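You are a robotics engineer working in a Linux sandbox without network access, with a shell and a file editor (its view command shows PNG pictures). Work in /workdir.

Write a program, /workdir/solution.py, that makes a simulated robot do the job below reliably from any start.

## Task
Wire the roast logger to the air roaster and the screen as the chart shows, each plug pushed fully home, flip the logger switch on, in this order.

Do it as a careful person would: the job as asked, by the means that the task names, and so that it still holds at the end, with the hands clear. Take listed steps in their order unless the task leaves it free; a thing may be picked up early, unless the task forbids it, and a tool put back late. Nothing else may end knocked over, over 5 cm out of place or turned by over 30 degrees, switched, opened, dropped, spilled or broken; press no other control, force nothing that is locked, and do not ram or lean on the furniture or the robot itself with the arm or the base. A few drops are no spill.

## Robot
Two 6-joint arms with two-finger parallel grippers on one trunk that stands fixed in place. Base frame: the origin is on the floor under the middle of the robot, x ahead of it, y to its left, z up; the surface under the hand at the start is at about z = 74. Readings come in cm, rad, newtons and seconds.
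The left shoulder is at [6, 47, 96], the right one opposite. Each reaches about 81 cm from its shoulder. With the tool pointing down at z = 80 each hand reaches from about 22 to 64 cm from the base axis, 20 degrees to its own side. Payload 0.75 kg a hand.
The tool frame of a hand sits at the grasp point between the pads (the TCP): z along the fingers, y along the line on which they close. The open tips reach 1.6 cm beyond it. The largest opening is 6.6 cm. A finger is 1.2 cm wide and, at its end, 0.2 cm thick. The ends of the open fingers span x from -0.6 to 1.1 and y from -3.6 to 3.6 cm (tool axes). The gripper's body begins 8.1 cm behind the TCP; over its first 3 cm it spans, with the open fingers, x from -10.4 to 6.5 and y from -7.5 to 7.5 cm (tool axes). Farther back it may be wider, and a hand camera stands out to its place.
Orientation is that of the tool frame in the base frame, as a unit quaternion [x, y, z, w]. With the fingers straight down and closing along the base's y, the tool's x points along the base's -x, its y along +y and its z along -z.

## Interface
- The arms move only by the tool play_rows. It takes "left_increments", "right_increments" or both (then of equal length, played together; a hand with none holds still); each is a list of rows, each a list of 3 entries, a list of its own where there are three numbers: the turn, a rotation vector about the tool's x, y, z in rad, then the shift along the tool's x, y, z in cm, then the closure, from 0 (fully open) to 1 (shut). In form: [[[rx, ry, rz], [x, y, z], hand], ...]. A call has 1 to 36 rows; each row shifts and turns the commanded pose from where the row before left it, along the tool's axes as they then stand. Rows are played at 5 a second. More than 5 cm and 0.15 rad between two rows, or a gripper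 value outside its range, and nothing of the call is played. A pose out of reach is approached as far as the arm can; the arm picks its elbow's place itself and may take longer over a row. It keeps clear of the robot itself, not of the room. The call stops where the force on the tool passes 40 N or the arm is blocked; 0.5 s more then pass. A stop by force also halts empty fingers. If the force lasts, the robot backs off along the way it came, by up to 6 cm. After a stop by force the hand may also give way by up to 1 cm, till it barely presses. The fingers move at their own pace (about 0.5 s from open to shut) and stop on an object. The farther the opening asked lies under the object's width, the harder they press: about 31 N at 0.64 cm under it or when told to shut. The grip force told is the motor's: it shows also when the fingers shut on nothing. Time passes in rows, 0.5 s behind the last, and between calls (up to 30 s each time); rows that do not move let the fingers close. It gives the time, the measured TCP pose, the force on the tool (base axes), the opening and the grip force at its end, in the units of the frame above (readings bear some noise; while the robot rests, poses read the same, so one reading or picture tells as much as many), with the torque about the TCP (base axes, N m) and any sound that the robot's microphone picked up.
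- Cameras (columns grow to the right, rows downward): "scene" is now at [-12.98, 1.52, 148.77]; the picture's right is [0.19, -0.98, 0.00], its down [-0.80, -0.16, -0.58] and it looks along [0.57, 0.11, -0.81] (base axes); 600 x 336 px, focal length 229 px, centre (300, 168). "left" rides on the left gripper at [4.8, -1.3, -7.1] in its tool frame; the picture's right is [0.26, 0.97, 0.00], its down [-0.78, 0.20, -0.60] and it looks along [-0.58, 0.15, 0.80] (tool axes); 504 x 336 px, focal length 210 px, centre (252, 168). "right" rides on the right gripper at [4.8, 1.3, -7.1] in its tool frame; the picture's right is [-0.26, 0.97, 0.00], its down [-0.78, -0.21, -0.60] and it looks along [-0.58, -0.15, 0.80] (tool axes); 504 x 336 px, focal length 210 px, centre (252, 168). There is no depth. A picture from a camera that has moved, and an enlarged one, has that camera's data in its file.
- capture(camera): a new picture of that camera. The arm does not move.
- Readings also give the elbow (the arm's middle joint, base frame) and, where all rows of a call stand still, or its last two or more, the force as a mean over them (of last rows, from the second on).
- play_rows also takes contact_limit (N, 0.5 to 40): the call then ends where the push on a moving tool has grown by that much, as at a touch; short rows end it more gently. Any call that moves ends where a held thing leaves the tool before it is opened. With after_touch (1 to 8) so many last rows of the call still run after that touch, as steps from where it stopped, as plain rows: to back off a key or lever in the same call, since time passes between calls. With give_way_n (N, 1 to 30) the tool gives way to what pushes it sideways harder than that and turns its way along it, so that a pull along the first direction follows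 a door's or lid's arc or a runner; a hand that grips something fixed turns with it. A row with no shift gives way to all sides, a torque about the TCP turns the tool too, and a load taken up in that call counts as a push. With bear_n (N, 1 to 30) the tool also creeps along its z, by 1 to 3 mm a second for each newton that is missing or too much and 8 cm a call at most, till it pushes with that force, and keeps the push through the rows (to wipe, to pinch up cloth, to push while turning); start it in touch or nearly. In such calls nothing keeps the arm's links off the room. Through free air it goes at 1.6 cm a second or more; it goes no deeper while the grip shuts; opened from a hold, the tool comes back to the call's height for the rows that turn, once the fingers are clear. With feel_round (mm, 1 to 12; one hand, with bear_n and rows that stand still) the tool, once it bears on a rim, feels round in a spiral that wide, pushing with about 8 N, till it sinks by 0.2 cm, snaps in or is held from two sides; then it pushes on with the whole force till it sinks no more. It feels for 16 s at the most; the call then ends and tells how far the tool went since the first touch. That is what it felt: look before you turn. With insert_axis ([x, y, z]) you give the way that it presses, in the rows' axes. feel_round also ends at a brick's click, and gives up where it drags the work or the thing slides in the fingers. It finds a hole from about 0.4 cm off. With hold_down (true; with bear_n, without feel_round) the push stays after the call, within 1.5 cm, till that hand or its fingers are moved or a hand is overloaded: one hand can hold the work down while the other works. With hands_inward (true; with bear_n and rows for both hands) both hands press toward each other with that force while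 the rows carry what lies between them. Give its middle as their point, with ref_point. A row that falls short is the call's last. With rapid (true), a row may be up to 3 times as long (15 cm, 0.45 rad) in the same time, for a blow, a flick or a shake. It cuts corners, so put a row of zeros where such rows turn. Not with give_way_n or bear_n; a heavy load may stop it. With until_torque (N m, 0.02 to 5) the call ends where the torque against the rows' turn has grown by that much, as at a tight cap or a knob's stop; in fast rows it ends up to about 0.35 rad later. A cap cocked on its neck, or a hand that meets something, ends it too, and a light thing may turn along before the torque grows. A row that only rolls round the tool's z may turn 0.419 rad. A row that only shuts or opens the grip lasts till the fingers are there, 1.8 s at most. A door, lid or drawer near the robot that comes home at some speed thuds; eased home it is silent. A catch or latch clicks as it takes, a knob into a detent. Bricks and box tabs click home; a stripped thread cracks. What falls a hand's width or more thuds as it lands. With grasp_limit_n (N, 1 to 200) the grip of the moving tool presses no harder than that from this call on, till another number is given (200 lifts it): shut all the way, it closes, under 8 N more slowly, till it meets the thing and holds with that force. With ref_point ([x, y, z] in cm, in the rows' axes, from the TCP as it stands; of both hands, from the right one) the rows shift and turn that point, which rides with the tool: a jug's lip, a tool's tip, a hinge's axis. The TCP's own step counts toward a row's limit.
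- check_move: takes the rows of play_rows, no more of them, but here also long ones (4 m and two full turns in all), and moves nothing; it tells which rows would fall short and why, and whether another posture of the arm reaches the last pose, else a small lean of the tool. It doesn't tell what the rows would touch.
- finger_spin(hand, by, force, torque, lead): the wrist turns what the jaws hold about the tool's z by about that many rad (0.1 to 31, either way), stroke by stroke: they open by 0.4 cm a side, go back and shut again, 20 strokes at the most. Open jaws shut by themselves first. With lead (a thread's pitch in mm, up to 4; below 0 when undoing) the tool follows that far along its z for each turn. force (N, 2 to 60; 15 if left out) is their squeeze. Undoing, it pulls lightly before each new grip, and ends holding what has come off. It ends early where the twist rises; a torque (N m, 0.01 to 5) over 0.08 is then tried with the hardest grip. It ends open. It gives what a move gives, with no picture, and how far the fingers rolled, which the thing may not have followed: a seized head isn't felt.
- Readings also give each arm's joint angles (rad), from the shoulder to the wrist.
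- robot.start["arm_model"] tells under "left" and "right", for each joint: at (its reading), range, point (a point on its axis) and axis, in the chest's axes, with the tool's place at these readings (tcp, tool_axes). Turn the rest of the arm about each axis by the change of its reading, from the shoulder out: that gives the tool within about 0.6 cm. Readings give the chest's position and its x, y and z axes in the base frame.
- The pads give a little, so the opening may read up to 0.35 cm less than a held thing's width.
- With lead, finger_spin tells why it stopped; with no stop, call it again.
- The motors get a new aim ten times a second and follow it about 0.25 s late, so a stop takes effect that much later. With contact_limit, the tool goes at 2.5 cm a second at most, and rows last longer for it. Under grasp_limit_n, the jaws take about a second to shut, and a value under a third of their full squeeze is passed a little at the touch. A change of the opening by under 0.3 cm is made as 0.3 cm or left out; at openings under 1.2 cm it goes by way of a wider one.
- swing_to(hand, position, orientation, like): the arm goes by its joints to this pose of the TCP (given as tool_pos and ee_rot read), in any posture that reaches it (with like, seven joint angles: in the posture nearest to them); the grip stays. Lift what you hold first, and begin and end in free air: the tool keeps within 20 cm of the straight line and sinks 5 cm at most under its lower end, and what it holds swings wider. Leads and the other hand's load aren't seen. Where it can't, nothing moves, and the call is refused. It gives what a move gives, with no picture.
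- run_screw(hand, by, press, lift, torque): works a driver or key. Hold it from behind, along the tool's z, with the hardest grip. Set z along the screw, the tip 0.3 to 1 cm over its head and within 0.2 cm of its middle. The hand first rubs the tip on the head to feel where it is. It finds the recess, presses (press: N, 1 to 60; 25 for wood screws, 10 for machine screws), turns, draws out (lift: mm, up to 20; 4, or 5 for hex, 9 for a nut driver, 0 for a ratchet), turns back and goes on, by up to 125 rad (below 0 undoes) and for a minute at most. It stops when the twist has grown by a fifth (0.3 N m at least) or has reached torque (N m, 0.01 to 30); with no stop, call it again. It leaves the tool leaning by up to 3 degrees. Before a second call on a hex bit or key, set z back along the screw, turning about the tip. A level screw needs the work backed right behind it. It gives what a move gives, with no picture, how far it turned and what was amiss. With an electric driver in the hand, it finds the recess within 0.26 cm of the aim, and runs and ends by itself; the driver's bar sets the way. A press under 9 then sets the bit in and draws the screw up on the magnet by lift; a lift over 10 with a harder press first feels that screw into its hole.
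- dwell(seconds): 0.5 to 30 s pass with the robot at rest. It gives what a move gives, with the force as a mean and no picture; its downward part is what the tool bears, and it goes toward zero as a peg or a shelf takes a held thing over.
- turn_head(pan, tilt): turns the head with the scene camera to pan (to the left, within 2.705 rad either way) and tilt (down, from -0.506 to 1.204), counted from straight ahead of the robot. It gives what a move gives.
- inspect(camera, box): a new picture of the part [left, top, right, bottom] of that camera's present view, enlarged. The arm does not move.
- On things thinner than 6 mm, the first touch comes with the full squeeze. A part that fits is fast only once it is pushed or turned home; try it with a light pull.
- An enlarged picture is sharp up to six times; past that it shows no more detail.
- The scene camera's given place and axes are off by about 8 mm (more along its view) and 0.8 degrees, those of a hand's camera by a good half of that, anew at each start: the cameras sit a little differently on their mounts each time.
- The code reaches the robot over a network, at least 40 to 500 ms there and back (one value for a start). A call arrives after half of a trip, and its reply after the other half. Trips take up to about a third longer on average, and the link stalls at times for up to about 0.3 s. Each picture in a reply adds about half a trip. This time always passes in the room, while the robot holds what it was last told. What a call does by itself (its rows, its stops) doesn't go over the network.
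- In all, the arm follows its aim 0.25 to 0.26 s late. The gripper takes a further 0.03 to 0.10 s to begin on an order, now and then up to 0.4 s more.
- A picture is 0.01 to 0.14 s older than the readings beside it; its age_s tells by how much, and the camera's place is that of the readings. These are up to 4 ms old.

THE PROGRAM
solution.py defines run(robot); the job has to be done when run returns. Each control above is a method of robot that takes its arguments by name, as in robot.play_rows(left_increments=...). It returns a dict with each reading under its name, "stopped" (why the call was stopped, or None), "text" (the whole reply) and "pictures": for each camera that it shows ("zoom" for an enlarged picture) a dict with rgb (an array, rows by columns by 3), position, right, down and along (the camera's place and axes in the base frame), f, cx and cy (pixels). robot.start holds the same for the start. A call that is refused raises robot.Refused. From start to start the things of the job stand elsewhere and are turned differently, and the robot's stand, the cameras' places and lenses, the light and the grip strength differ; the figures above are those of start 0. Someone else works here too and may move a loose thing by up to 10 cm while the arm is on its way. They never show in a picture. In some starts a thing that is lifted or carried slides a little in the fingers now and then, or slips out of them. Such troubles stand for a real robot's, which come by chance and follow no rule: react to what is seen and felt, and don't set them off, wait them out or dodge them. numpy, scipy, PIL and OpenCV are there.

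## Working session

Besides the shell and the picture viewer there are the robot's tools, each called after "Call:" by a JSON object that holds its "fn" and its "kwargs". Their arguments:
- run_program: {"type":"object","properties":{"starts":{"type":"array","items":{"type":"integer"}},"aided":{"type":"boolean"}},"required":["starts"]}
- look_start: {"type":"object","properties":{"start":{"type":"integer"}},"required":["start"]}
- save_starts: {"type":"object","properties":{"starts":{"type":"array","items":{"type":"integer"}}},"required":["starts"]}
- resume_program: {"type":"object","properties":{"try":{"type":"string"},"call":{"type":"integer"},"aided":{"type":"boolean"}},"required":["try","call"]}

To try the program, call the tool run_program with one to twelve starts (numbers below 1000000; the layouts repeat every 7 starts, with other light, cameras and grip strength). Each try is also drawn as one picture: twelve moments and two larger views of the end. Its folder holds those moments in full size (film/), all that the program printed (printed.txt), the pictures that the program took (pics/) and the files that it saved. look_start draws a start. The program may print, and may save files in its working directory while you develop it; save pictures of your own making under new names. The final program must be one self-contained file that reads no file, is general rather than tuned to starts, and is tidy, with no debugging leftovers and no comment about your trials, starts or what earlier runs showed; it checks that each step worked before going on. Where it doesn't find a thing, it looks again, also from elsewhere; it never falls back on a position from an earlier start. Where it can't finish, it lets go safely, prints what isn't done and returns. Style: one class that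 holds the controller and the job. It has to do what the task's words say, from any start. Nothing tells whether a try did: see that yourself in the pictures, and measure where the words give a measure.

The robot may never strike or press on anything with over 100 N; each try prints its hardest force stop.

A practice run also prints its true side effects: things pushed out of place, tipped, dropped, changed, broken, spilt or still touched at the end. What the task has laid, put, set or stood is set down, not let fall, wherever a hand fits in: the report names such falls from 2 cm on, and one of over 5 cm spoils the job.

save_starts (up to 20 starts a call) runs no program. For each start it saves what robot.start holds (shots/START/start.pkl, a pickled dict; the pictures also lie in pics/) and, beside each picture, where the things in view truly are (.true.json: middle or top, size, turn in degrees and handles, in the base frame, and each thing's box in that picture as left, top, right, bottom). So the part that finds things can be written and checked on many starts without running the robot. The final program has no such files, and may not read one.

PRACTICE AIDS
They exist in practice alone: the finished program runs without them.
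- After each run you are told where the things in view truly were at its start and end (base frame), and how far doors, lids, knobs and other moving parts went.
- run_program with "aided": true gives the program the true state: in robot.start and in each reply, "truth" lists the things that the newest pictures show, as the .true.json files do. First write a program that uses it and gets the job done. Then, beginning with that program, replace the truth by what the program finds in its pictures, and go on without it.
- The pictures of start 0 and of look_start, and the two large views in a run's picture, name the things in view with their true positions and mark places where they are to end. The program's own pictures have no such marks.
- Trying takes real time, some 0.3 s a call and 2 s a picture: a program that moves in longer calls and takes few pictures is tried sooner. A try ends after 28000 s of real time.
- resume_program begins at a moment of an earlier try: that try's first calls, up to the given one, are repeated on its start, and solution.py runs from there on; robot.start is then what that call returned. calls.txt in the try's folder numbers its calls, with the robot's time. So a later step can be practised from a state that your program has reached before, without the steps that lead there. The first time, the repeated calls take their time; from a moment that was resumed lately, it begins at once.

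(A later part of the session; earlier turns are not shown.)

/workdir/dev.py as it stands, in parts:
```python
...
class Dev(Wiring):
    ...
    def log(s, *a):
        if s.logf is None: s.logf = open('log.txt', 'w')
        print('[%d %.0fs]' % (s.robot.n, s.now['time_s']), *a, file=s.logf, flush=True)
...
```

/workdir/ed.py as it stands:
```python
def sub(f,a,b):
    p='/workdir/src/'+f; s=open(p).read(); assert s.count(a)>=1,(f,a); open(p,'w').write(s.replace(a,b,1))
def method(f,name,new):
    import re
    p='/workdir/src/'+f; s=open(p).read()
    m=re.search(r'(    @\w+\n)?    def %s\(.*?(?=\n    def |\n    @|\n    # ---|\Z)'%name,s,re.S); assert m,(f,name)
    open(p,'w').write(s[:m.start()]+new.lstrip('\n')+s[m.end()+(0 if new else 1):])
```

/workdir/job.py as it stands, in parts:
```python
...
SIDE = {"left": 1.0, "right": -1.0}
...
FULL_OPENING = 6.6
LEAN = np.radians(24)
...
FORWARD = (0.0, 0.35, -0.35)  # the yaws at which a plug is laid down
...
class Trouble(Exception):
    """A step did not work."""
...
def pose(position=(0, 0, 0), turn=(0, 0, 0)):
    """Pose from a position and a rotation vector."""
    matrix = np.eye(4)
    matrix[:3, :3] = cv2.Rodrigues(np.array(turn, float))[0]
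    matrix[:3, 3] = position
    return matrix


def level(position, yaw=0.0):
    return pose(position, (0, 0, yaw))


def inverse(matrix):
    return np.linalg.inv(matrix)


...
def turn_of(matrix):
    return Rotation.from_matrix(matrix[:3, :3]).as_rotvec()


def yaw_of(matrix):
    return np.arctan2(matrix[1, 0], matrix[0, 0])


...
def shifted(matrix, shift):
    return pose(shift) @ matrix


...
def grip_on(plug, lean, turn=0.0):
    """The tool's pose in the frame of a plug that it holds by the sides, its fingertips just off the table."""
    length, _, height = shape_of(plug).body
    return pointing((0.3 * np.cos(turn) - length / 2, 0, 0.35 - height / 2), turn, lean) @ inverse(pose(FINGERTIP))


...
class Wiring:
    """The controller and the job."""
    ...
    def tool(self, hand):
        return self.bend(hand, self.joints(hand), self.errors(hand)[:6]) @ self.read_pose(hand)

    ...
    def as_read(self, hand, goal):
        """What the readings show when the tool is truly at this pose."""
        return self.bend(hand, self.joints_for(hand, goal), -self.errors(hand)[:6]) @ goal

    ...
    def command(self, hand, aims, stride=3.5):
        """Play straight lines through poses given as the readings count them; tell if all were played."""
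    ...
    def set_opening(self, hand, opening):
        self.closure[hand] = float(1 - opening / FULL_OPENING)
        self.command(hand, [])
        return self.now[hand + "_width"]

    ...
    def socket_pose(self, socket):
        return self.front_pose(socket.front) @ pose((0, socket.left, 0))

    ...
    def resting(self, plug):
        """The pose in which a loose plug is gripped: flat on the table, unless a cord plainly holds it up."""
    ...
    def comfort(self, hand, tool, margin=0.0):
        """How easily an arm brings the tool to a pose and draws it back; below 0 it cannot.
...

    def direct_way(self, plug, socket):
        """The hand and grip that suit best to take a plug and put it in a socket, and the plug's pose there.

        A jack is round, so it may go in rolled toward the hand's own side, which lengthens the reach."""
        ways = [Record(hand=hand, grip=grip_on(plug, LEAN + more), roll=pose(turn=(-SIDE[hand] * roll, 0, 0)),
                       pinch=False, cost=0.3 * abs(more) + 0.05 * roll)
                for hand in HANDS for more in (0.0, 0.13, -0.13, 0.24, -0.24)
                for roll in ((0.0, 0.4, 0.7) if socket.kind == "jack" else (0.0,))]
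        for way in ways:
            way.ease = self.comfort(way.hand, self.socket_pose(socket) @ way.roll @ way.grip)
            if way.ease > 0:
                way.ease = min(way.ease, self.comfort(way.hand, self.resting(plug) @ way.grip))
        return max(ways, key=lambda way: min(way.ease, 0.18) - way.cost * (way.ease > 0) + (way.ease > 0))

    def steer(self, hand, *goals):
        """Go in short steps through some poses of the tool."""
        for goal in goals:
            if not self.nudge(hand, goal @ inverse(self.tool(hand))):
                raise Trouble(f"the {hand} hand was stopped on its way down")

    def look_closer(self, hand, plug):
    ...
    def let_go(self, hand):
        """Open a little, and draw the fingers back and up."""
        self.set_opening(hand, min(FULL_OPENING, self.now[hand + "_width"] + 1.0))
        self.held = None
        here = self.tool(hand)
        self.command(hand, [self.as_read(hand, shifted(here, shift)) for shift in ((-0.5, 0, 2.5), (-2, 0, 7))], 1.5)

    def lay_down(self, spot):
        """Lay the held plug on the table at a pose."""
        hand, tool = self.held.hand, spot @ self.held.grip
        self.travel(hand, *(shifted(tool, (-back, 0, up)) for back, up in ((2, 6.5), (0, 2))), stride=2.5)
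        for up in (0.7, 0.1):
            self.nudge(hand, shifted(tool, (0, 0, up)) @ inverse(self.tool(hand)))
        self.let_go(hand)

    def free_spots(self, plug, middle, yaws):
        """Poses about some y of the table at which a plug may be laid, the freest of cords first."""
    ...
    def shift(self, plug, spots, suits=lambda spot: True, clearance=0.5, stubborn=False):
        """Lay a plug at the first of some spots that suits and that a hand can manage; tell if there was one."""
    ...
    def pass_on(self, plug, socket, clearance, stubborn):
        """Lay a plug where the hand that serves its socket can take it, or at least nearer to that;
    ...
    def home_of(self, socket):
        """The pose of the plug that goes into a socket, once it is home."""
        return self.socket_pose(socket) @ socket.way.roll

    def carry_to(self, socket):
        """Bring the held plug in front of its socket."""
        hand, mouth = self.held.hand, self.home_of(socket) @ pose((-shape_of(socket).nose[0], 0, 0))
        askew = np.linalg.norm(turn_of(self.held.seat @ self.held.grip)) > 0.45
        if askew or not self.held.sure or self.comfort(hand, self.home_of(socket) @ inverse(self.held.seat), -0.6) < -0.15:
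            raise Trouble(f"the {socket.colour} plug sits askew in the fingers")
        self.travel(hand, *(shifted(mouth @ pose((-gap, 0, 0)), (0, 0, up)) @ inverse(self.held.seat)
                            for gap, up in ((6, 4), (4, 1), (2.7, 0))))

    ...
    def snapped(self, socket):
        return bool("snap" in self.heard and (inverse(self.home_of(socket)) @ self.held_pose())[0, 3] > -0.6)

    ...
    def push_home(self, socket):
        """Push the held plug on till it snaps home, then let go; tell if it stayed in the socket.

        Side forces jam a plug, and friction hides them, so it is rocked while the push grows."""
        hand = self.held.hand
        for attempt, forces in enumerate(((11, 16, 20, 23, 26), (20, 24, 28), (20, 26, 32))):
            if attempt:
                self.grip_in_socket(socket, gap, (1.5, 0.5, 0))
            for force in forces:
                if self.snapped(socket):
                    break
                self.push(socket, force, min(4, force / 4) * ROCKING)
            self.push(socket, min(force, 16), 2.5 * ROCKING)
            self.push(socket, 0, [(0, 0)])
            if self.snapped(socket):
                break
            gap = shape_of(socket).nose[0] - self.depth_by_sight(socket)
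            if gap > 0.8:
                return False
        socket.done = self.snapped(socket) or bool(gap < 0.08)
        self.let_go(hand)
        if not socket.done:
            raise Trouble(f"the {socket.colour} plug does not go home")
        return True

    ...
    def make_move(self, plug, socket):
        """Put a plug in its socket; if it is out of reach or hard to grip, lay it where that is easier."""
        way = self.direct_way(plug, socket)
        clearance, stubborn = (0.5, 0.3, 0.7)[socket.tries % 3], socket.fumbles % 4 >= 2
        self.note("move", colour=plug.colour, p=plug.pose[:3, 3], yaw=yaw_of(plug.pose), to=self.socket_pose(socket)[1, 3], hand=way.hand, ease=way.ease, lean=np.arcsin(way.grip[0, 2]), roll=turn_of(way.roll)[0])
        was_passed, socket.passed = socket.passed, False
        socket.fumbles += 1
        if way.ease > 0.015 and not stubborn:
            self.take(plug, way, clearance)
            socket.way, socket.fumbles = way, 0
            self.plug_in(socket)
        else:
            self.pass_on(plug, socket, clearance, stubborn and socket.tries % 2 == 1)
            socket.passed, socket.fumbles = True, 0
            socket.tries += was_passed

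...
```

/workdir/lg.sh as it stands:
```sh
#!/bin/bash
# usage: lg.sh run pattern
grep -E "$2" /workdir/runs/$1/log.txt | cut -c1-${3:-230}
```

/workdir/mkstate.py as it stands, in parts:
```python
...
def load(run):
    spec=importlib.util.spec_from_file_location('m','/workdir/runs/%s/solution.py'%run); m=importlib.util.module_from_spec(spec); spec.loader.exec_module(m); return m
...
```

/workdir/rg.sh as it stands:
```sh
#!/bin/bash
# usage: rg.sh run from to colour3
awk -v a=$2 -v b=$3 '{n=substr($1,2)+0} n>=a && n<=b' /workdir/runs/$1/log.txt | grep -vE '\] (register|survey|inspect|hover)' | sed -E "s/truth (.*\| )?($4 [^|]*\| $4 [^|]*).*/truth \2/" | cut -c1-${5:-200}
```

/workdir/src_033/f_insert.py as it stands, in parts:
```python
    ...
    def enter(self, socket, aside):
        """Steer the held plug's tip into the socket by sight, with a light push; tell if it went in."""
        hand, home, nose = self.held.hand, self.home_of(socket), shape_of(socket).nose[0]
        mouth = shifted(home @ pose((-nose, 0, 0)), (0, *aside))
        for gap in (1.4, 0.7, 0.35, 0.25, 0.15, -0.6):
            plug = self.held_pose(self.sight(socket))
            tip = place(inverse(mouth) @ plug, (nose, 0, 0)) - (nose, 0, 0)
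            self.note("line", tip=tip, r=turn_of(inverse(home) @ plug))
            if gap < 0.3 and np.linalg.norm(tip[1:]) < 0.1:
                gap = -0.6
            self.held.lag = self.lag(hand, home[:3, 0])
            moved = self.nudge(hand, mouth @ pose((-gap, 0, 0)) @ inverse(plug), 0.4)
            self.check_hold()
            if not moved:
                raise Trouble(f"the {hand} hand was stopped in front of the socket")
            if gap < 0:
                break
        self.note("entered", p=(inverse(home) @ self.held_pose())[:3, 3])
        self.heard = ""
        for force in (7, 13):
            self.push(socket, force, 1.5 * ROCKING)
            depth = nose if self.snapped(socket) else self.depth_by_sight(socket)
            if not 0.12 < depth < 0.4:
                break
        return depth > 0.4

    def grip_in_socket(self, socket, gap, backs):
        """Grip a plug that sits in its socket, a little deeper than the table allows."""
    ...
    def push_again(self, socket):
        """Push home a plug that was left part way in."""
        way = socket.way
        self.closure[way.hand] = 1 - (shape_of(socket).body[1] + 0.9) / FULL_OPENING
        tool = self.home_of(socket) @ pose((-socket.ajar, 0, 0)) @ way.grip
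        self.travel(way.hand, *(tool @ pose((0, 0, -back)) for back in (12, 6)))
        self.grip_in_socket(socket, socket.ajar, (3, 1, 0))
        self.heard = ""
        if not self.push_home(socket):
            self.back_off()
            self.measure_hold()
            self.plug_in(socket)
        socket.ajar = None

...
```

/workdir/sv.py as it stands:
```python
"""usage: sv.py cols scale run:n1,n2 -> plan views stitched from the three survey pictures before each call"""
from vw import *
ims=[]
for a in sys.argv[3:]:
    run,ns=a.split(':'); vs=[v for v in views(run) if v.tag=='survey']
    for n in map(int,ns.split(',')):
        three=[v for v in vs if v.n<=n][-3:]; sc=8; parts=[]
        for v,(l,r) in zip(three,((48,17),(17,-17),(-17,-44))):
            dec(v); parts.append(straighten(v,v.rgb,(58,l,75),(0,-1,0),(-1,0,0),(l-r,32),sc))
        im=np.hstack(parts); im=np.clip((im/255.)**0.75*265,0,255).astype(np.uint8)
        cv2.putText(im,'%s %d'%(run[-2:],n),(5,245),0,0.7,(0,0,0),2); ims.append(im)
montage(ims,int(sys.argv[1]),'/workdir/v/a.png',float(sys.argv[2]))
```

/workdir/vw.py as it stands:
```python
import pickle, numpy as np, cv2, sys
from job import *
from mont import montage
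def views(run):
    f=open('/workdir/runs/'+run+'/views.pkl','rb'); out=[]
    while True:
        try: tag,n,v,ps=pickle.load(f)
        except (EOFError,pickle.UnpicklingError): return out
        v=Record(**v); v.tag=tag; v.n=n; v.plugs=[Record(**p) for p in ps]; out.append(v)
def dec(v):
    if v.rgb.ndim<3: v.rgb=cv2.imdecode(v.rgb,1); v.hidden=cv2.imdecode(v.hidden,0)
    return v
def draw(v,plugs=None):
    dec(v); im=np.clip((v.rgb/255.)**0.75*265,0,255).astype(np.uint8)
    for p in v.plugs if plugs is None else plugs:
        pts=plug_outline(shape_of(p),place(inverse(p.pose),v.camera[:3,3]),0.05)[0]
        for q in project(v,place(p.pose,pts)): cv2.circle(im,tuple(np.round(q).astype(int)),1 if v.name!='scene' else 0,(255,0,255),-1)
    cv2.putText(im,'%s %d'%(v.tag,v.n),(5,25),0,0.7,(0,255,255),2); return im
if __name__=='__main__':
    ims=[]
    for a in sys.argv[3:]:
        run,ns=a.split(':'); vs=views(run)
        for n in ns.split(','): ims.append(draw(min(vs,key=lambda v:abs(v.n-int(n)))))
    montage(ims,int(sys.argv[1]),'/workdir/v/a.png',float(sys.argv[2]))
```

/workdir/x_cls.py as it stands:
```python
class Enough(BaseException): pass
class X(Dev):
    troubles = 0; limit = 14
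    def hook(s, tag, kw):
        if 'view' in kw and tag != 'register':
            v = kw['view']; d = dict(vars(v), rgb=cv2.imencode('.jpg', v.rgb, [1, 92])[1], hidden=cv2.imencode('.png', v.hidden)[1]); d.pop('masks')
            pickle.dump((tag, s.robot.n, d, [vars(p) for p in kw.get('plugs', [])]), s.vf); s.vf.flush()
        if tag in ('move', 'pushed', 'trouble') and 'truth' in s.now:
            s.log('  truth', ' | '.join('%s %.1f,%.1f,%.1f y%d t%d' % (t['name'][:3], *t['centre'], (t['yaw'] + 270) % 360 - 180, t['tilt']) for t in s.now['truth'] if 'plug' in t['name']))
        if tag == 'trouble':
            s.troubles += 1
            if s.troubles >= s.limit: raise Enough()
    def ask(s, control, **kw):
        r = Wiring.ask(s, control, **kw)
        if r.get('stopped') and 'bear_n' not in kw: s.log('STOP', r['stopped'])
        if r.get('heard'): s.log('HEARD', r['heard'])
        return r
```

```bash
cd /workdir && ./rg.sh 033_start68 490 548 'shut|line|entered|pushed|gap|HEARD|trouble' 170 | grep -v truth | cut -c1-150; python3 sv.py 2 1.0 033_start62:346,366,386
```

```text
[490 882s] move colour=black p=[ 40.273 -14.091  74.86 ] yaw=-1.302 to=6.256 hand=right ease=0.097 lean=0.419 roll=0.7
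[496 894s] near crossing=None back=3.5 share=1.0 p=[ 39.933 -13.974  74.881] r=[-1.326  0.017 -0.005]
[498 897s] miss d=[ 0.042 -0.083 -0.024]
[499 899s] shut width=1.29
[500 901s] lifted f=[ 1.5  1.3 -4.3] width=1.29
[501 901s] hold share=0.971 merit=1.797 along=0.211 across=0.048 r=[-0.004 -0.013 -0.018] slid=False
[503 906s] hold share=1.0 merit=1.49 along=0.026 across=0.012 r=[-0.011  0.001 -0.001] slid=False
[503 906s] line tip=[-2.366  0.434  0.112] r=[ 0.002  0.008 -0.007]
[505 909s] hold share=0.938 merit=1.477 along=0.016 across=0.01 r=[-0.016  0.004 -0.002] slid=False
[505 909s] line tip=[-1.58  -0.025 -0.069] r=[-0.001  0.005 -0.004]
[507 911s] hold share=0.941 merit=1.583 along=-0.141 across=0.013 r=[-0.025  0.023 -0.003] slid=False
[507 911s] line tip=[-0.655 -0.078 -0.037] r=[-0.003 -0.003  0.004]
[509 913s] hold share=0.897 merit=1.554 along=-0.014 across=0.015 r=[-0.025  0.013 -0.004] slid=False
[509 913s] line tip=[-0.426  0.045 -0.068] r=[-0.    -0.002  0.002]
[510 915s] entered p=[-1.077 -0.038 -0.066]
[511 920s] pushed force=7 heard= p=[-0.705 -0.044  0.063] f=[-11.9  -4.7   0.1] why=
[512 920s] hold share=0.889 merit=1.503 along=-0.176 across=0.022 r=[-0.045  0.02  -0.004] slid=False
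[512 920s] gap p=[-0.705 -0.044  0.063] tip=[ 0.695 -0.051  0.05 ] r=[ 0.006  0.009 -0.005] sure=True
[513 926s] pushed force=11 heard= p=[-0.393 -0.061  0.053] f=[-11.2   0.3   0.7] why=
[514 926s] STOP stopped in row 23 (right hand): the arm was blocked; the commanded pose is now the measured one
[514 931s] pushed force=16 heard= p=[-0.181 -0.094  0.04 ] f=[-3.2 -3.   2.9] why=d): the arm was blocked; the commanded pos
[515 931s] STOP stopped in row 15 (right hand): the arm was blocked; the commanded pose is now the measured one
[515 935s] pushed force=20 heard= p=[-0.182 -0.11   0.032] f=[-2.1 -3.6  1.4] why=d): the arm was blocked; the commanded pos
[516 935s] STOP stopped in row 15 (right hand): the arm was blocked (hand on something outside); the commanded pose is now the measured one
[516 938s] pushed force=23 heard= p=[-0.172 -0.108  0.028] f=[-3.5 -3.1  2. ] why=d): the arm was blocked (hand on something
[517 938s] STOP stopped in row 15 (right hand): the arm was blocked (hand on something outside); the commanded pose is now the measured one
[517 942s] pushed force=26 heard= p=[-0.173 -0.074  0.122] f=[-0.9  0.6  1.5] why=d): the arm was blocked (hand on something
[518 949s] pushed force=16 heard= p=[-0.183 -0.003  0.217] f=[-9.5  7.9 -4.2] why=
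[519 952s] pushed force=0 heard= p=[-0.212  0.007  0.284] f=[ 8.   9.4 -2.5] why=
[520 952s] hold share=0.939 merit=1.362 along=-0.074 across=0.128 r=[-0.029  0.102 -0.046] slid=True
[520 952s] gap p=[-0.334 -0.041  0.216] tip=[ 1.064 -0.024  0.156] r=[0.055 0.043 0.012] sure=True
[525 961s] shut width=1.29
[526 961s] STOP stopped in row 16 (right hand): the arm was blocked; the commanded pose is now the measured one
[526 965s] pushed force=20 heard= p=[-0.321 -0.032 -0.023] f=[-1.4 -2.3  1.8] why=d): the arm was blocked; the commanded pos
[527 965s] STOP stopped in row 15 (right hand): the arm was blocked; the commanded pose is now the measured one
[527 969s] pushed force=24 heard= p=[-0.324 -0.051 -0.008] f=[-2.3 -2.   2.2] why=d): the arm was blocked; the commanded pos
[528 969s] STOP stopped in row 15 (right hand): the arm was blocked; the commanded pose is now the measured one
[528 972s] pushed force=28 heard= p=[-0.324 -0.068  0.019] f=[-1.  -2.5  0.1] why=d): the arm was blocked; the commanded pos
[529 980s] pushed force=16 heard= p=[-0.283 -0.039 -0.01 ] f=[-22.   -3.8   3.6] why=
[530 983s] pushed force=0 heard= p=[-0.297 -0.064  0.017] f=[-1.9 -0.9  3.4] why=
[531 983s] hold share=0.923 merit=1.426 along=0.025 across=0.09 r=[-0.011  0.013 -0.009] slid=True
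[531 983s] gap p=[-0.229 -0.044  0.078] tip=[1.171 0.    0.083] r=[ 0.008 -0.004  0.031] sure=True
[536 992s] shut width=1.29
[537 992s] STOP stopped in row 16 (right hand): the arm was blocked; the commanded pose is now the measured one
[537 996s] pushed force=20 heard= p=[-0.083 -0.023  0.008] f=[-2.3 -3.5  1.8] why=d): the arm was blocked; the commanded pos
[538 996s] STOP stopped in row 16 (right hand): the arm was blocked; the commanded pose is now the measured one
[538 999s] pushed force=26 heard= p=[-0.079 -0.038  0.022] f=[-1.8 -1.1  2.3] why=d): the arm was blocked; the commanded pos
[539 999s] STOP stopped in row 15 (right hand): the arm was blocked; the commanded pose is now the measured one
[539 1003s] pushed force=32 heard= p=[-0.075 -0.04   0.042] f=[-1.6 -2.3  0.7] why=d): the arm was blocked; the commanded pos
[540 1010s] pushed force=16 heard= p=[-0.044 -0.03  -0.011] f=[-26.1  -8.6   4.9] why=
[541 1013s] pushed force=0 heard= p=[-0.047 -0.052  0.021] f=[-11.   -9.9   7. ] why=
[542 1013s] hold share=0.84 merit=1.308 along=-0.029 across=0.008 r=[-0.004  0.02  -0.011] slid=False
[542 1013s] gap p=[-0.073 -0.043  0.033] tip=[ 1.327 -0.009  0.03 ] r=[0.03  0.002 0.024] sure=True
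```

View /workdir/v/a.png

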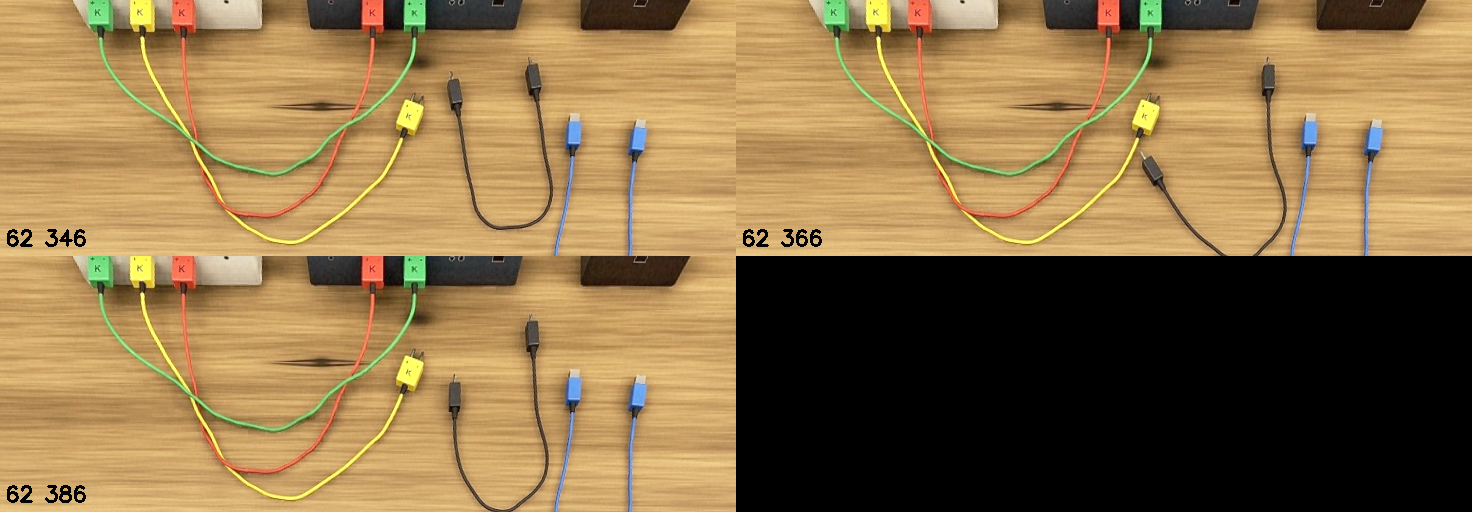

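```bash
cd /workdir && cat > t45.py <<'E'
import re,glob,collections,sys
import numpy as np
rows=[]
for d in sorted(glob.glob('runs/0[2-9][0-9]_start*')):
    if d[5:8]<(sys.argv[1] if len(sys.argv)>1 else '029'): continue
    cur=None
    try: lines=open(d+'/log.txt').read().splitlines()
    except OSError: continue
    for l in lines:
        m=re.search(r'\] move colour=(\w+) .* to=(\S+) hand=(\w+) ease=(\S+) lean=(\S+) roll=(\S+)',l)
        if m:
            cur=dict(run=d[5:],c=m[1],to=float(m[2]),hand=m[3],ease=float(m[4]),lean=float(m[5]),roll=float(m[6]),push=0,snap=None,blocked=0,enter=0,shut=0); rows.append(cur)
        elif cur:
            if '] entered' in l: cur['enter']+=1
            if '] shut' in l: cur['shut']+=1
            m=re.search(r'\] pushed force=(\d+) heard=(.*) p=',l)
            if m and cur['snap'] is None:
                cur['push']+=1; cur['blocked']+='blocked' in l or 'limit' in l
                if 'snap' in m[2]: cur['snap']=int(m[1])
g=collections.defaultdict(list)
Y=np.array([34,29,24,19,6.5,1.5,-3.5,-8.5,-13.5,-30.5])
for r in rows:
    if r['enter']: g[(-Y[np.abs(Y-r['to']).argmin()],r['hand'],round(r['lean'],2),r['roll'])].append(r)
for k in sorted(g):
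    v=g[k]
    print('y%.1f %s lean%.2f roll%.1f'%(-k[0],*k[1:]),'n',len(v),'ease %.2f'%np.median([r['ease'] for r in v]),'pushes %.1f'%np.mean([r['push'] for r in v]),'regrip',sum(r['shut']>1 for r in v),'blocked',sum(r['blocked']>0 for r in v),'reenter',sum(r['enter']>1 for r in v),'nosnap',[r['run'][2:].replace('_start','/') for r in v if r['snap'] is None])
E
python3 t45.py
```

```text
y34.0 left lean0.29 roll0.0 n 18 ease 0.14 pushes 4.1 regrip 0 blocked 0 reenter 0 nosnap []
y34.0 left lean0.42 roll0.0 n 21 ease 0.21 pushes 4.7 regrip 1 blocked 0 reenter 1 nosnap []
y29.0 left lean0.42 roll0.0 n 38 ease 0.28 pushes 4.2 regrip 0 blocked 0 reenter 0 nosnap []
y29.0 left lean0.55 roll0.0 n 1 ease 0.18 pushes 5.0 regrip 0 blocked 0 reenter 0 nosnap []
y24.0 left lean0.29 roll0.0 n 13 ease 0.24 pushes 4.6 regrip 1 blocked 0 reenter 0 nosnap []
y24.0 left lean0.42 roll0.0 n 27 ease 0.25 pushes 4.1 regrip 1 blocked 1 reenter 0 nosnap []
y19.0 left lean0.29 roll0.0 n 1 ease 0.12 pushes 5.0 regrip 0 blocked 0 reenter 1 nosnap []
y19.0 left lean0.42 roll0.0 n 38 ease 0.14 pushes 3.7 regrip 0 blocked 0 reenter 2 nosnap []
y6.5 left lean0.42 roll0.0 n 17 ease 0.22 pushes 4.2 regrip 2 blocked 4 reenter 2 nosnap []
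y6.5 left lean0.55 roll0.0 n 5 ease 0.18 pushes 4.4 regrip 0 blocked 2 reenter 1 nosnap []
y6.5 left lean0.66 roll0.0 n 10 ease 0.15 pushes 4.1 regrip 1 blocked 4 reenter 1 nosnap ['9/20', '2/56']
y6.5 right lean0.42 roll0.7 n 10 ease 0.10 pushes 8.4 regrip 7 blocked 8 reenter 0 nosnap ['2/53', '3/68']
y1.5 left lean0.42 roll0.0 n 1 ease 0.03 pushes 3.0 regrip 0 blocked 0 reenter 0 nosnap []
y1.5 left lean0.55 roll0.0 n 21 ease 0.09 pushes 4.0 regrip 1 blocked 9 reenter 0 nosnap []
y1.5 left lean0.66 roll0.0 n 18 ease 0.15 pushes 4.0 regrip 1 blocked 9 reenter 2 nosnap []
y-3.5 right lean0.42 roll0.0 n 37 ease 0.13 pushes 4.0 regrip 5 blocked 14 reenter 1 nosnap ['0/35']
y-3.5 right lean0.55 roll0.0 n 4 ease 0.18 pushes 3.5 regrip 0 blocked 1 reenter 1 nosnap []
y-8.5 right lean0.42 roll0.0 n 40 ease 0.18 pushes 3.5 regrip 1 blocked 1 reenter 1 nosnap []
y-13.5 right lean0.42 roll0.0 n 34 ease 0.28 pushes 3.4 regrip 0 blocked 2 reenter 1 nosnap ['0/27']
y-13.5 right lean0.55 roll0.0 n 1 ease 0.20 pushes 4.0 regrip 0 blocked 0 reenter 1 nosnap []
y-13.5 right lean0.66 roll0.0 n 1 ease 0.16 pushes 4.0 regrip 0 blocked 0 reenter 0 nosnap []
y-30.5 right lean0.42 roll0.0 n 37 ease 0.23 pushes 3.8 regrip 0 blocked 0 reenter 4 nosnap ['9/25']
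```

```bash
cd /workdir && for d in runs/029_* runs/03*; do n=$(grep -c 'HEARD.*snap' $d/log.txt); [ $n -ne 10 ] && echo $d snaps $n; done; cat runs/03*/log.txt | grep HEARD | sed 's/.*HEARD//' | sort | uniq -c | sort -rn | head; for a in 029_start20 030_start35 030_start27 029_start25 032_start56 032_start53; do echo $a; ./lg.sh $a 'trouble' 100 | cut -c1-100; done; python3 - <<'E'
import pickle
f=open('/workdir/runs/033_start68/rec.pkl','rb'); pickle.load(f); n=0
import numpy as np
np.set_printoptions(precision=3,suppress=True,linewidth=200)
while n<541:
    name,kw,r=pickle.load(f); n+=1
    if n in (511,513,514,515,517,518,539,540):
        rows=kw['right_increments']; print(n,len(rows),np.cumsum([x[1] for x in rows],0)[[min(len(rows)-1,k) for k in (9,14,-1)]].ravel(),np.array(r['right_joint angles']),np.array(r['right_force']),r['time_s'])
E
```

```text
runs/029_start21 snaps 7
runs/029_start24 snaps 6
runs/030_start34 snaps 9
runs/031_start39 snaps 9
runs/031_start46 snaps 9
runs/033_start62 snaps 7
runs/033_start68 snaps 9
    333  snap
     30  click
     11  thud
029_start20
[238 535s] trouble what=the black plug sits askew in the fingers
[461 1038s] trouble what=the fingers did not close on the blue plug alone
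030_start35
[387 786s] trouble what=the green plug does not enter its socket
030_start27
[340 651s] trouble what=the fingers did not close on the green plug alone
[444 856s] trouble what=the right hand was stopped: stopped in row 7 (right hand): the force on the 
[495 939s] trouble what=the blue plug does not enter its socket
029_start25
[246 457s] trouble what=the fingers did not close on the black plug alone
[264 493s] trouble what=the fingers did not close on the black plug alone
[425 811s] trouble what=the fingers did not close on the black cord alone
[519 968s] trouble what=the blue plug sits askew in the fingers
032_start56
[297 592s] trouble what=the black plug does not enter its socket
032_start53
[232 391s] trouble what=the black plug sits askew in the fingers
[277 481s] trouble what=the right hand cannot reach [51.8  5.6 78.5]
511 19 [-2.845 -0.66  -0.663 -2.667 -1.922 -0.269 -3.002 -1.29  -0.556] [0.822 1.023 0.    1.019 0.374 0.332 0.618] [-11.9  -4.7   0.1] 919.8
513 26 [-1.187 -0.214 -0.069 -3.037 -0.189 -0.663 -2.261 -0.792 -0.281] [0.817 1.028 0.    1.011 0.396 0.33  0.59 ] [-11.2   0.3   0.7] 926.0
514 32 [-1.272 -1.022  0.197 -2.199  0.679 -0.546 -2.639 -1.035 -0.275] [0.813 1.033 0.    1.005 0.419 0.328 0.567] [-3.2 -3.   2.9] 931.1
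515 36 [ -7.153  -3.24   -1.354 -10.739  -4.131  -2.014  -8.718  -5.325  -1.198] [0.815 1.028 0.    1.028 0.454 0.29  0.524] [-2.1 -3.6  1.4] 934.7
517 36 [ -7.132  -3.233  -1.408 -10.807  -4.713  -1.785 -13.416  -7.     -1.871] [0.813 1.018 0.    1.079 0.644 0.215 0.337] [-0.9  0.6  1.5] 941.9
518 32 [-6.883 -3.067 -1.154 -7.288 -3.369 -1.162 -7.58  -3.379 -1.268] [0.815 1.012 0.    1.101 0.752 0.182 0.222] [-9.5  7.9 -4.2] 949.0
539 36 [ -7.036  -3.55   -1.317 -10.663  -5.188  -1.68  -16.403  -6.715  -2.379] [0.813 1.038 0.    1.007 0.426 0.302 0.55 ] [-1.6 -2.3  0.7] 1002.8
540 32 [-6.867 -3.488 -0.731 -7.272 -3.827 -0.69  -7.56  -3.84  -0.809] [0.813 1.04  0.    1.005 0.435 0.3   0.539] [-26.1  -8.6   4.9] 1009.9grep: runs/029_start26/log.txt: No such file or directory
bash: [: -ne: unary operator expected
```

```bash
cd /workdir && grep -B2 'HEARD.*thud' runs/03*/log.txt | grep -v truth | cut -c1-170 | sed 's#runs/##; s#/log.txt##' | head -40; grep -n 'roll\|home_of' src/*.py | grep -v 'd_plugs\|c_survey' | cut -c1-170
```

```text
031_start43-[172 266s] shut width=2.4
031_start43-[173 268s] lifted f=[ 2.8 -2.9 -3.9] width=2.4
031_start43:[179 279s] HEARD thud
--
031_start50-[168 307s] shut width=2.41
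031_start50-[169 310s] lifted f=[ 4.6 -3.3 -4.1] width=2.41
031_start50:[175 322s] HEARD thud
--
032_start55-[316 624s] shut width=2.38
032_start55-[317 627s] lifted f=[ 4.4 -5.6 -4.4] width=2.38
032_start55:[323 643s] HEARD thud
--
032_start55-[336 668s] shut width=2.38
032_start55-[337 671s] lifted f=[ 2.  -4.4 -4.4] width=2.38
032_start55:[343 683s] HEARD thud
--
032_start55-[431 872s] shut width=2.38
032_start55-[432 875s] lifted f=[ 0.5  0.7 -4.3] width=2.38
032_start55:[438 886s] HEARD thud
--
032_start57-[138 257s] shut width=2.38
032_start57-[139 260s] lifted f=[ 2.  -1.9 -4.4] width=2.38
032_start57:[145 272s] HEARD thud
--
032_start58-[319 565s] shut width=2.37
032_start58-[320 568s] lifted f=[ 1.9 -0.2 -4.7] width=2.37
032_start58:[326 580s] HEARD thud
--
033_start66-[399 680s] shut width=2.38
033_start66-[400 682s] lifted f=[-1.1  1.2 -4.3] width=2.38
033_start66:[406 694s] HEARD thud
--
033_start67-[205 322s] shut width=2.42
033_start67-[206 324s] lifted f=[ 1.9 -0.2 -3.7] width=2.42
033_start67:[212 335s] HEARD thud
--
033_start70-[343 615s] shut width=2.42
033_start70-[344 618s] lifted f=[ 2.3 -3.5 -4.4] width=2.42
033_start70:[350 628s] HEARD thud
--
src/b_arm.py:3:    """The controller and the job."""
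src/e_take.py:20:        A jack is round, so it may go in rolled toward the hand's own side, which lengthens the reach."""
src/e_take.py:21:        ways = [Record(hand=hand, grip=grip_on(plug, LEAN + more), roll=pose(turn=(-SIDE[hand] * roll, 0, 0)),
src/e_take.py:22:                       pinch=False, cost=0.3 * abs(more) + 0.05 * roll)
src/e_take.py:24:                for roll in ((0.0, 0.4, 0.7) if socket.kind == "jack" else (0.0,))]
src/e_take.py:26:            way.ease = self.comfort(way.hand, self.socket_pose(socket) @ way.roll @ way.grip)
src/f_insert.py:16:    def home_of(self, socket):
src/f_insert.py:18:        return self.socket_pose(socket) @ socket.way.roll
src/f_insert.py:22:        hand, mouth = self.held.hand, self.home_of(socket) @ pose((-shape_of(socket).nose[0], 0, 0))
src/f_insert.py:24:        if askew or not self.held.sure or self.comfort(hand, self.home_of(socket) @ inverse(self.held.seat), -0.6) < -0.15:
src/f_insert.py:31:        hand, home, nose = self.held.hand, self.home_of(socket), shape_of(socket).nose[0]
src/f_insert.py:57:        way, plug = socket.way, Record(colour=socket.colour, pose=self.home_of(socket) @ pose((-gap, 0, 0)))
src/f_insert.py:62:        self.shut_on(way.hand, plug, way.grip, shifted(plug.pose @ inverse(way.roll), (-9, 0, shape_of(plug).body[2] / 2 - SOCKET_HEIGHT)))
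src/f_insert.py:67:        offset = inverse(self.home_of(socket)) @ self.held_pose(self.sight(socket))
src/f_insert.py:75:        return bool("snap" in self.heard and (inverse(self.home_of(socket)) @ self.held_pose())[0, 3] > -0.6)
src/f_insert.py:79:        hand, home = self.held.hand, self.home_of(socket)
src/f_insert.py:130:        tool = self.home_of(socket) @ pose((-socket.ajar, 0, 0)) @ way.grip
src/f_insert.py:153:                plug = max((self.fit_plug(view, socket.colour, home @ pose((-gap, 0, 0)) @ socket.way.roll,
src/h_job.py:56:        self.note("move", colour=plug.colour, p=plug.pose[:3, 3], yaw=yaw_of(plug.pose), to=self.socket_pose(socket)[1, 3], hand=way.hand, ease=way.ease, 
```

```bash
cd /workdir && sed -n '318,324p' runs/032_start55/calls.txt | cut -c1-140; cat > solution.py <<'E'
import cv2, numpy as np
def run(robot):
    a = robot.capture(camera='left')['pictures']['left']['rgb']
    b = robot.inspect(camera='scene', box=[225, 150, 375, 234])['pictures']['zoom']['rgb']
    cv2.imwrite('both.png', np.hstack([a, b])[..., ::-1])
    print(robot.start['left_tool_pos'], robot.start['left_width'])
E
```

```text
318 629.6 s play_rows
319 631.7 s play_rows
320 633.5 s play_rows
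321 640.1 s play_rows
322 642.9 s play_rows
323 647.0 s play_rows
324 647.3 s inspect
```

Call:
{"fn": "resume_program", "kwargs": {"try": "032_start55", "call": 322}}

```text
start 55: the program ran to its end; ended at 644 s after 2 calls; force stops 0; side effects: log yellow lead b is still touched; picture: runs/034_start55/film.png
truly, at the start (base frame, cm): green lead middle [29.8, 39.5, 74.3]; green plug middle [45.5, 40.6, 74.6], turned -104.0 degrees; green plug middle [43.0, 31.0, 74.6], turned -104.0 degrees; yellow lead middle [28.5, 3.1, 74.3]; yellow plug middle [43.7, 6.8, 74.6], turned -95.0 degrees; yellow plug middle [42.8, -3.1, 74.6], turned -95.0 degrees; red lead middle [31.6, 23.6, 74.3]; red plug middle [47.2, 22.4, 74.6], turned -113.0 degrees; red plug middle [43.3, 13.2, 74.6], turned -113.0 degrees; black lead middle [35.7, -15.7, 74.3]; black plug middle [45.8, -8.7, 74.7], turned -79.0 degrees; black plug middle [47.6, -18.5, 74.7], turned -79.0 degrees; blue lead middle [26.1, -21.1, 74.4]; blue plug middle [36.5, -13.2, 74.7], turned -75.0 degrees; blue plug middle [39.0, -22.9, 74.7], turned -75.0 degrees; logger switch middle [58.0, -12.3, 82.6], turned to 8.0 degrees (shut 8.0, open -8.0)
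truly, at the end (base frame, cm): green lead middle [29.8, 39.5, 74.3]; green plug middle [43.0, 31.0, 74.6], turned -104.0 degrees; yellow lead middle [33.8, 17.0, 75.9]; yellow plug middle [52.5, 29.0, 78.2], turned -90.0 degrees; yellow plug middle [37.2, -3.0, 80.6], turned -118.0 degrees; red lead middle [38.6, 13.2, 75.8]; red plug middle [52.5, 24.1, 78.2], turned -92.0 degrees; red plug middle [52.5, 1.5, 78.2], turned -90.0 degrees; black lead middle [41.8, 12.8, 76.0]; black plug middle [52.6, 19.0, 78.2], turned -90.0 degrees; black plug middle [52.6, 6.5, 78.2], turned -90.0 degrees; blue lead middle [27.6, -27.3, 74.3]; blue plug middle [39.8, -24.6, 74.7], turned -93.0 degrees; blue plug middle [39.6, -31.6, 74.7], turned -94.0 degrees; logger switch middle [58.0, -12.3, 82.6], turned to 8.0 degrees (shut 8.0, open -8.0)
truly, parts that move: logger switch turns from 8 (shut) to -8 (open) degrees: 8 at the start, 8 to 8 on the way, 8 at the end
[36.52, -2.53, 82.11] 3.38
```

```bash
cd /workdir && cat > /tmp/e.py <<'E'
from ed import *
method('e_take.py','direct_way','''    def direct_way(self, plug, socket):
        """The hand and grip that suit best to take a plug and put it in a socket."""
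        ways = [Record(hand=hand, grip=grip_on(plug, LEAN + more), pinch=False, cost=0.3 * abs(more))
                for hand in HANDS for more in (0.0, 0.13, -0.13, 0.24, -0.24)]
        for way in ways:
            way.ease = self.comfort(way.hand, self.socket_pose(socket) @ way.grip)
            if way.ease > 0:
                way.ease = min(way.ease, self.comfort(way.hand, self.resting(plug) @ way.grip))
        return max(ways, key=lambda way: min(way.ease, 0.18) - way.cost * (way.ease > 0) + (way.ease > 0))
''')
method('e_take.py','let_go','''    def let_go(self, hand, wider=1.0):
        """Open a little, and draw the fingers back and up."""
        self.set_opening(hand, min(FULL_OPENING, self.now[hand + "_width"] + wider))
        self.held = None
        here = self.tool(hand)
        self.command(hand, [self.as_read(hand, shifted(here, shift)) for shift in ((-0.5, 0, 2.5), (-2, 0, 7))], 1.5)
''')
sub('e_take.py','''        """Lay the held plug on the table at a pose."""''','''        """Lay the held plug on the table at a pose; its cord may turn it, so the fingers open wider than its diagonal."""''')
sub('e_take.py','''inverse(self.tool(hand)))
        self.let_go(hand)
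''','''inverse(self.tool(hand)))
        self.let_go(hand, 2.6)
''')
method('e_take.py','pass_on','''    def pass_on(self, plug, socket, clearance, stubborn, again):
        """Lay a plug where the hand that serves its socket can take it, or at least nearer to that;
        one that faces the robot may first have to be laid crosswise."""
        def ready(spot):
            swing = np.clip((spot[1, 3] - here) / 25, -0.75, 0.75)  # the cord turns the plug once it is let go
            yaws = [yaw_of(spot), yaw_of(spot) + swing] + [np.clip(yaw + swing, -1.1, 1.1)] * again
            return all(self.direct_way(Record(colour=plug.colour, pose=level(spot[:3, 3], turned)), socket).ease > 0.05
                       for turned in yaws)

        def spots(middle, yaws):
            return [spot for spot in self.free_spots(plug, middle, yaws) if side * spot[1, 3] > least]

        here, there, yaw = plug.pose[1, 3], self.socket_pose(socket)[1, 3], yaw_of(plug.pose)
        side = np.sign(there)
        least = min(side * here + 2, 3) if again else -np.inf  # a second try has to get nearer to that hand
        middle = np.clip(here, there - 10, there + 10) if here * there > 0 else 0.0
        halfway = (middle, [np.copysign(np.pi / 2, yaw)]) if abs(yaw) > 1.7 else (middle / 2, FORWARD)
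        if not (self.shift(plug, spots(middle, FORWARD), ready, clearance, stubborn)
                or self.shift(plug, spots(*halfway), clearance=clearance, stubborn=stubborn)):
            raise Trouble(f"no hand can take the {plug.colour} plug where it lies")
''')
sub('h_job.py','stubborn and socket.tries % 2 == 1)','stubborn and socket.tries % 2 == 1, was_passed)')
sub('h_job.py',', roll=turn_of(way.roll)[0])',', roll=0.0)')
s=open('src/f_insert.py').read()
a=s.index('    def home_of'); b=s.index('    def carry_to')
s=s[:a]+s[b:]
s=s.replace('self.home_of(','self.socket_pose(').replace('shifted(plug.pose @ inverse(way.roll), (','shifted(plug.pose, (').replace(' @ socket.way.roll,',',')
open('src/f_insert.py','w').write(s)
sub('f_insert.py','''        socket.done = self.snapped(socket) or bool(gap < 0.08)
''','''        socket.done = self.snapped(socket) or bool(gap < 0.08 and socket.tries >= 5)
''')
E
python3 /tmp/e.py; sed -n '/def push_home/,/def back_off/p' src/f_insert.py; python3 - <<'E'
import pickle,numpy as np
from job import *
import subprocess
subprocess.run('./build.sh x_cls.py x_mix.py',shell=True)
import importlib, job; importlib.reload(job)
w=job.Wiring.__new__(job.Wiring); vars(w).update(pickle.load(open('w18.pkl','rb')))
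for s in w.sockets: s.done=False
for s in w.sockets:
    print(round(w.socket_pose(s)[1,3],1),[[round(w.comfort(h,w.socket_pose(s)@job.grip_on(s,job.LEAN+m)),2) for m in (-.24,-.13,0,.13,.24)] for h in job.HANDS].__repr__().replace('np.float64',''))
E
```

```text
    def push_home(self, socket):
        """Push the held plug on till it snaps home, then let go; tell if it stayed in the socket.

        Side forces jam a plug, and friction hides them, so it is rocked while the push grows."""
        hand = self.held.hand
        for attempt, forces in enumerate(((11, 16, 20, 23, 26), (20, 24, 28), (20, 26, 32))):
            if attempt:
                self.grip_in_socket(socket, gap, (1.5, 0.5, 0))
            for force in forces:
                if self.snapped(socket):
                    break
                self.push(socket, force, min(4, force / 4) * ROCKING)
            self.push(socket, min(force, 16), 2.5 * ROCKING)
            self.push(socket, 0, [(0, 0)])
            if self.snapped(socket):
                break
            gap = shape_of(socket).nose[0] - self.depth_by_sight(socket)
            if gap > 0.8:
                return False
        socket.done = self.snapped(socket) or bool(gap < 0.08 and socket.tries >= 5)
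        self.let_go(hand)
        if not socket.done:
            raise Trouble(f"the {socket.colour} plug does not go home")
        return True

    def plug_in(self, socket):
        """Put the held plug in its socket; where its tip keeps meeting the rim, try a little aside."""
        asides = (0, -0.12), (0.12, 0), (-0.12, 0), (0, 0.12)
        for aside in ((0, 0), (0, 0), asides[socket.tries % len(asides)]):
            self.carry_to(socket)
            if self.enter(socket, aside) and self.push_home(socket):
                return
            self.back_off()
            self.measure_hold()
        raise Trouble(f"the {socket.colour} plug does not enter its socket")

    def back_off(self):
34.4 [[-1.0, (0.33), (0.15), (-0.0), (-0.29)], [-1.0, -1.0, -1.0, -1.0, -1.0]]
29.4 [[-1.0, (0.39), (0.21), (0.09), (-0.01)], [-1.0, -1.0, -1.0, -1.0, -1.0]]
24.4 [[-1.0, (0.45), (0.29), (0.18), (0.14)], [-1.0, -1.0, -1.0, -1.0, -1.0]]
19.4 [[-1.0, (0.49), (0.39), (0.27), (0.23)], [-1.0, -1.0, -1.0, -1.0, -1.0]]
-30.0 [[-1.0, -1.0, -1.0, -1.0, -1.0], [-1.0, -1.0, (0.26), (0.12), (-0.03)]]
6.9 [[-1.0, (0.2), (0.27), (0.31), (0.33)], [-1.0, -1.0, -1.0, -1.0, -1.0]]
1.9 [[-1.0, -1.0, (0.08), (0.15), (0.18)], [-1.0, -1.0, -1.0, (-0.1), (0.01)]]
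-3.1 [[-1.0, -1.0, -1.0, -1.0, (-0.11)], [-1.0, -1.0, (0.13), (0.19), (0.22)]]
-8.1 [[-1.0, -1.0, -1.0, -1.0, -1.0], [-1.0, -1.0, (0.3), (0.34), (0.35)]]
-13.1 [[-1.0, -1.0, -1.0, -1.0, -1.0], [-1.0, -1.0, (0.41), (0.44), (0.4)]]
```

```bash
cd /workdir && cat > /tmp/e.py <<'E'
from ed import *
method('e_take.py','direct_way','''    def direct_way(self, plug, socket):
        """The hand that serves a socket, and the grip that suits it best to take a plug and put it in there."""
        ways = [Record(hand=hand, grip=grip_on(plug, LEAN + more), pinch=False, cost=0.3 * abs(more))
                for hand in HANDS for more in (0.0, 0.13, -0.13, 0.24, -0.24)]
        for way in ways:
            way.ease = self.comfort(way.hand, self.socket_pose(socket) @ way.grip)
        hand = max(ways, key=lambda way: way.ease).hand
        ways = [way for way in ways if way.hand == hand]
        for way in ways:
            way.ease = min(way.ease, self.comfort(hand, self.resting(plug) @ way.grip))
        return max(ways, key=lambda way: min(way.ease, 0.18) - way.cost * (way.ease > 0) + (way.ease > 0))
''')
sub('e_take.py','side = np.sign(there)','side = SIDE[self.direct_way(plug, socket).hand]')
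sub('f_insert.py','''        self.grip_in_socket(socket, socket.ajar, (3, 1, 0))
        self.heard = ""
''','''        self.heard = ""
        self.grip_in_socket(socket, socket.ajar, (3, 1, 0))
''')
E
python3 /tmp/e.py; ./build.sh x_cls.py x_mix.py && rm -rf src_035 && cp -r src src_035
```

```text
(no output)
```

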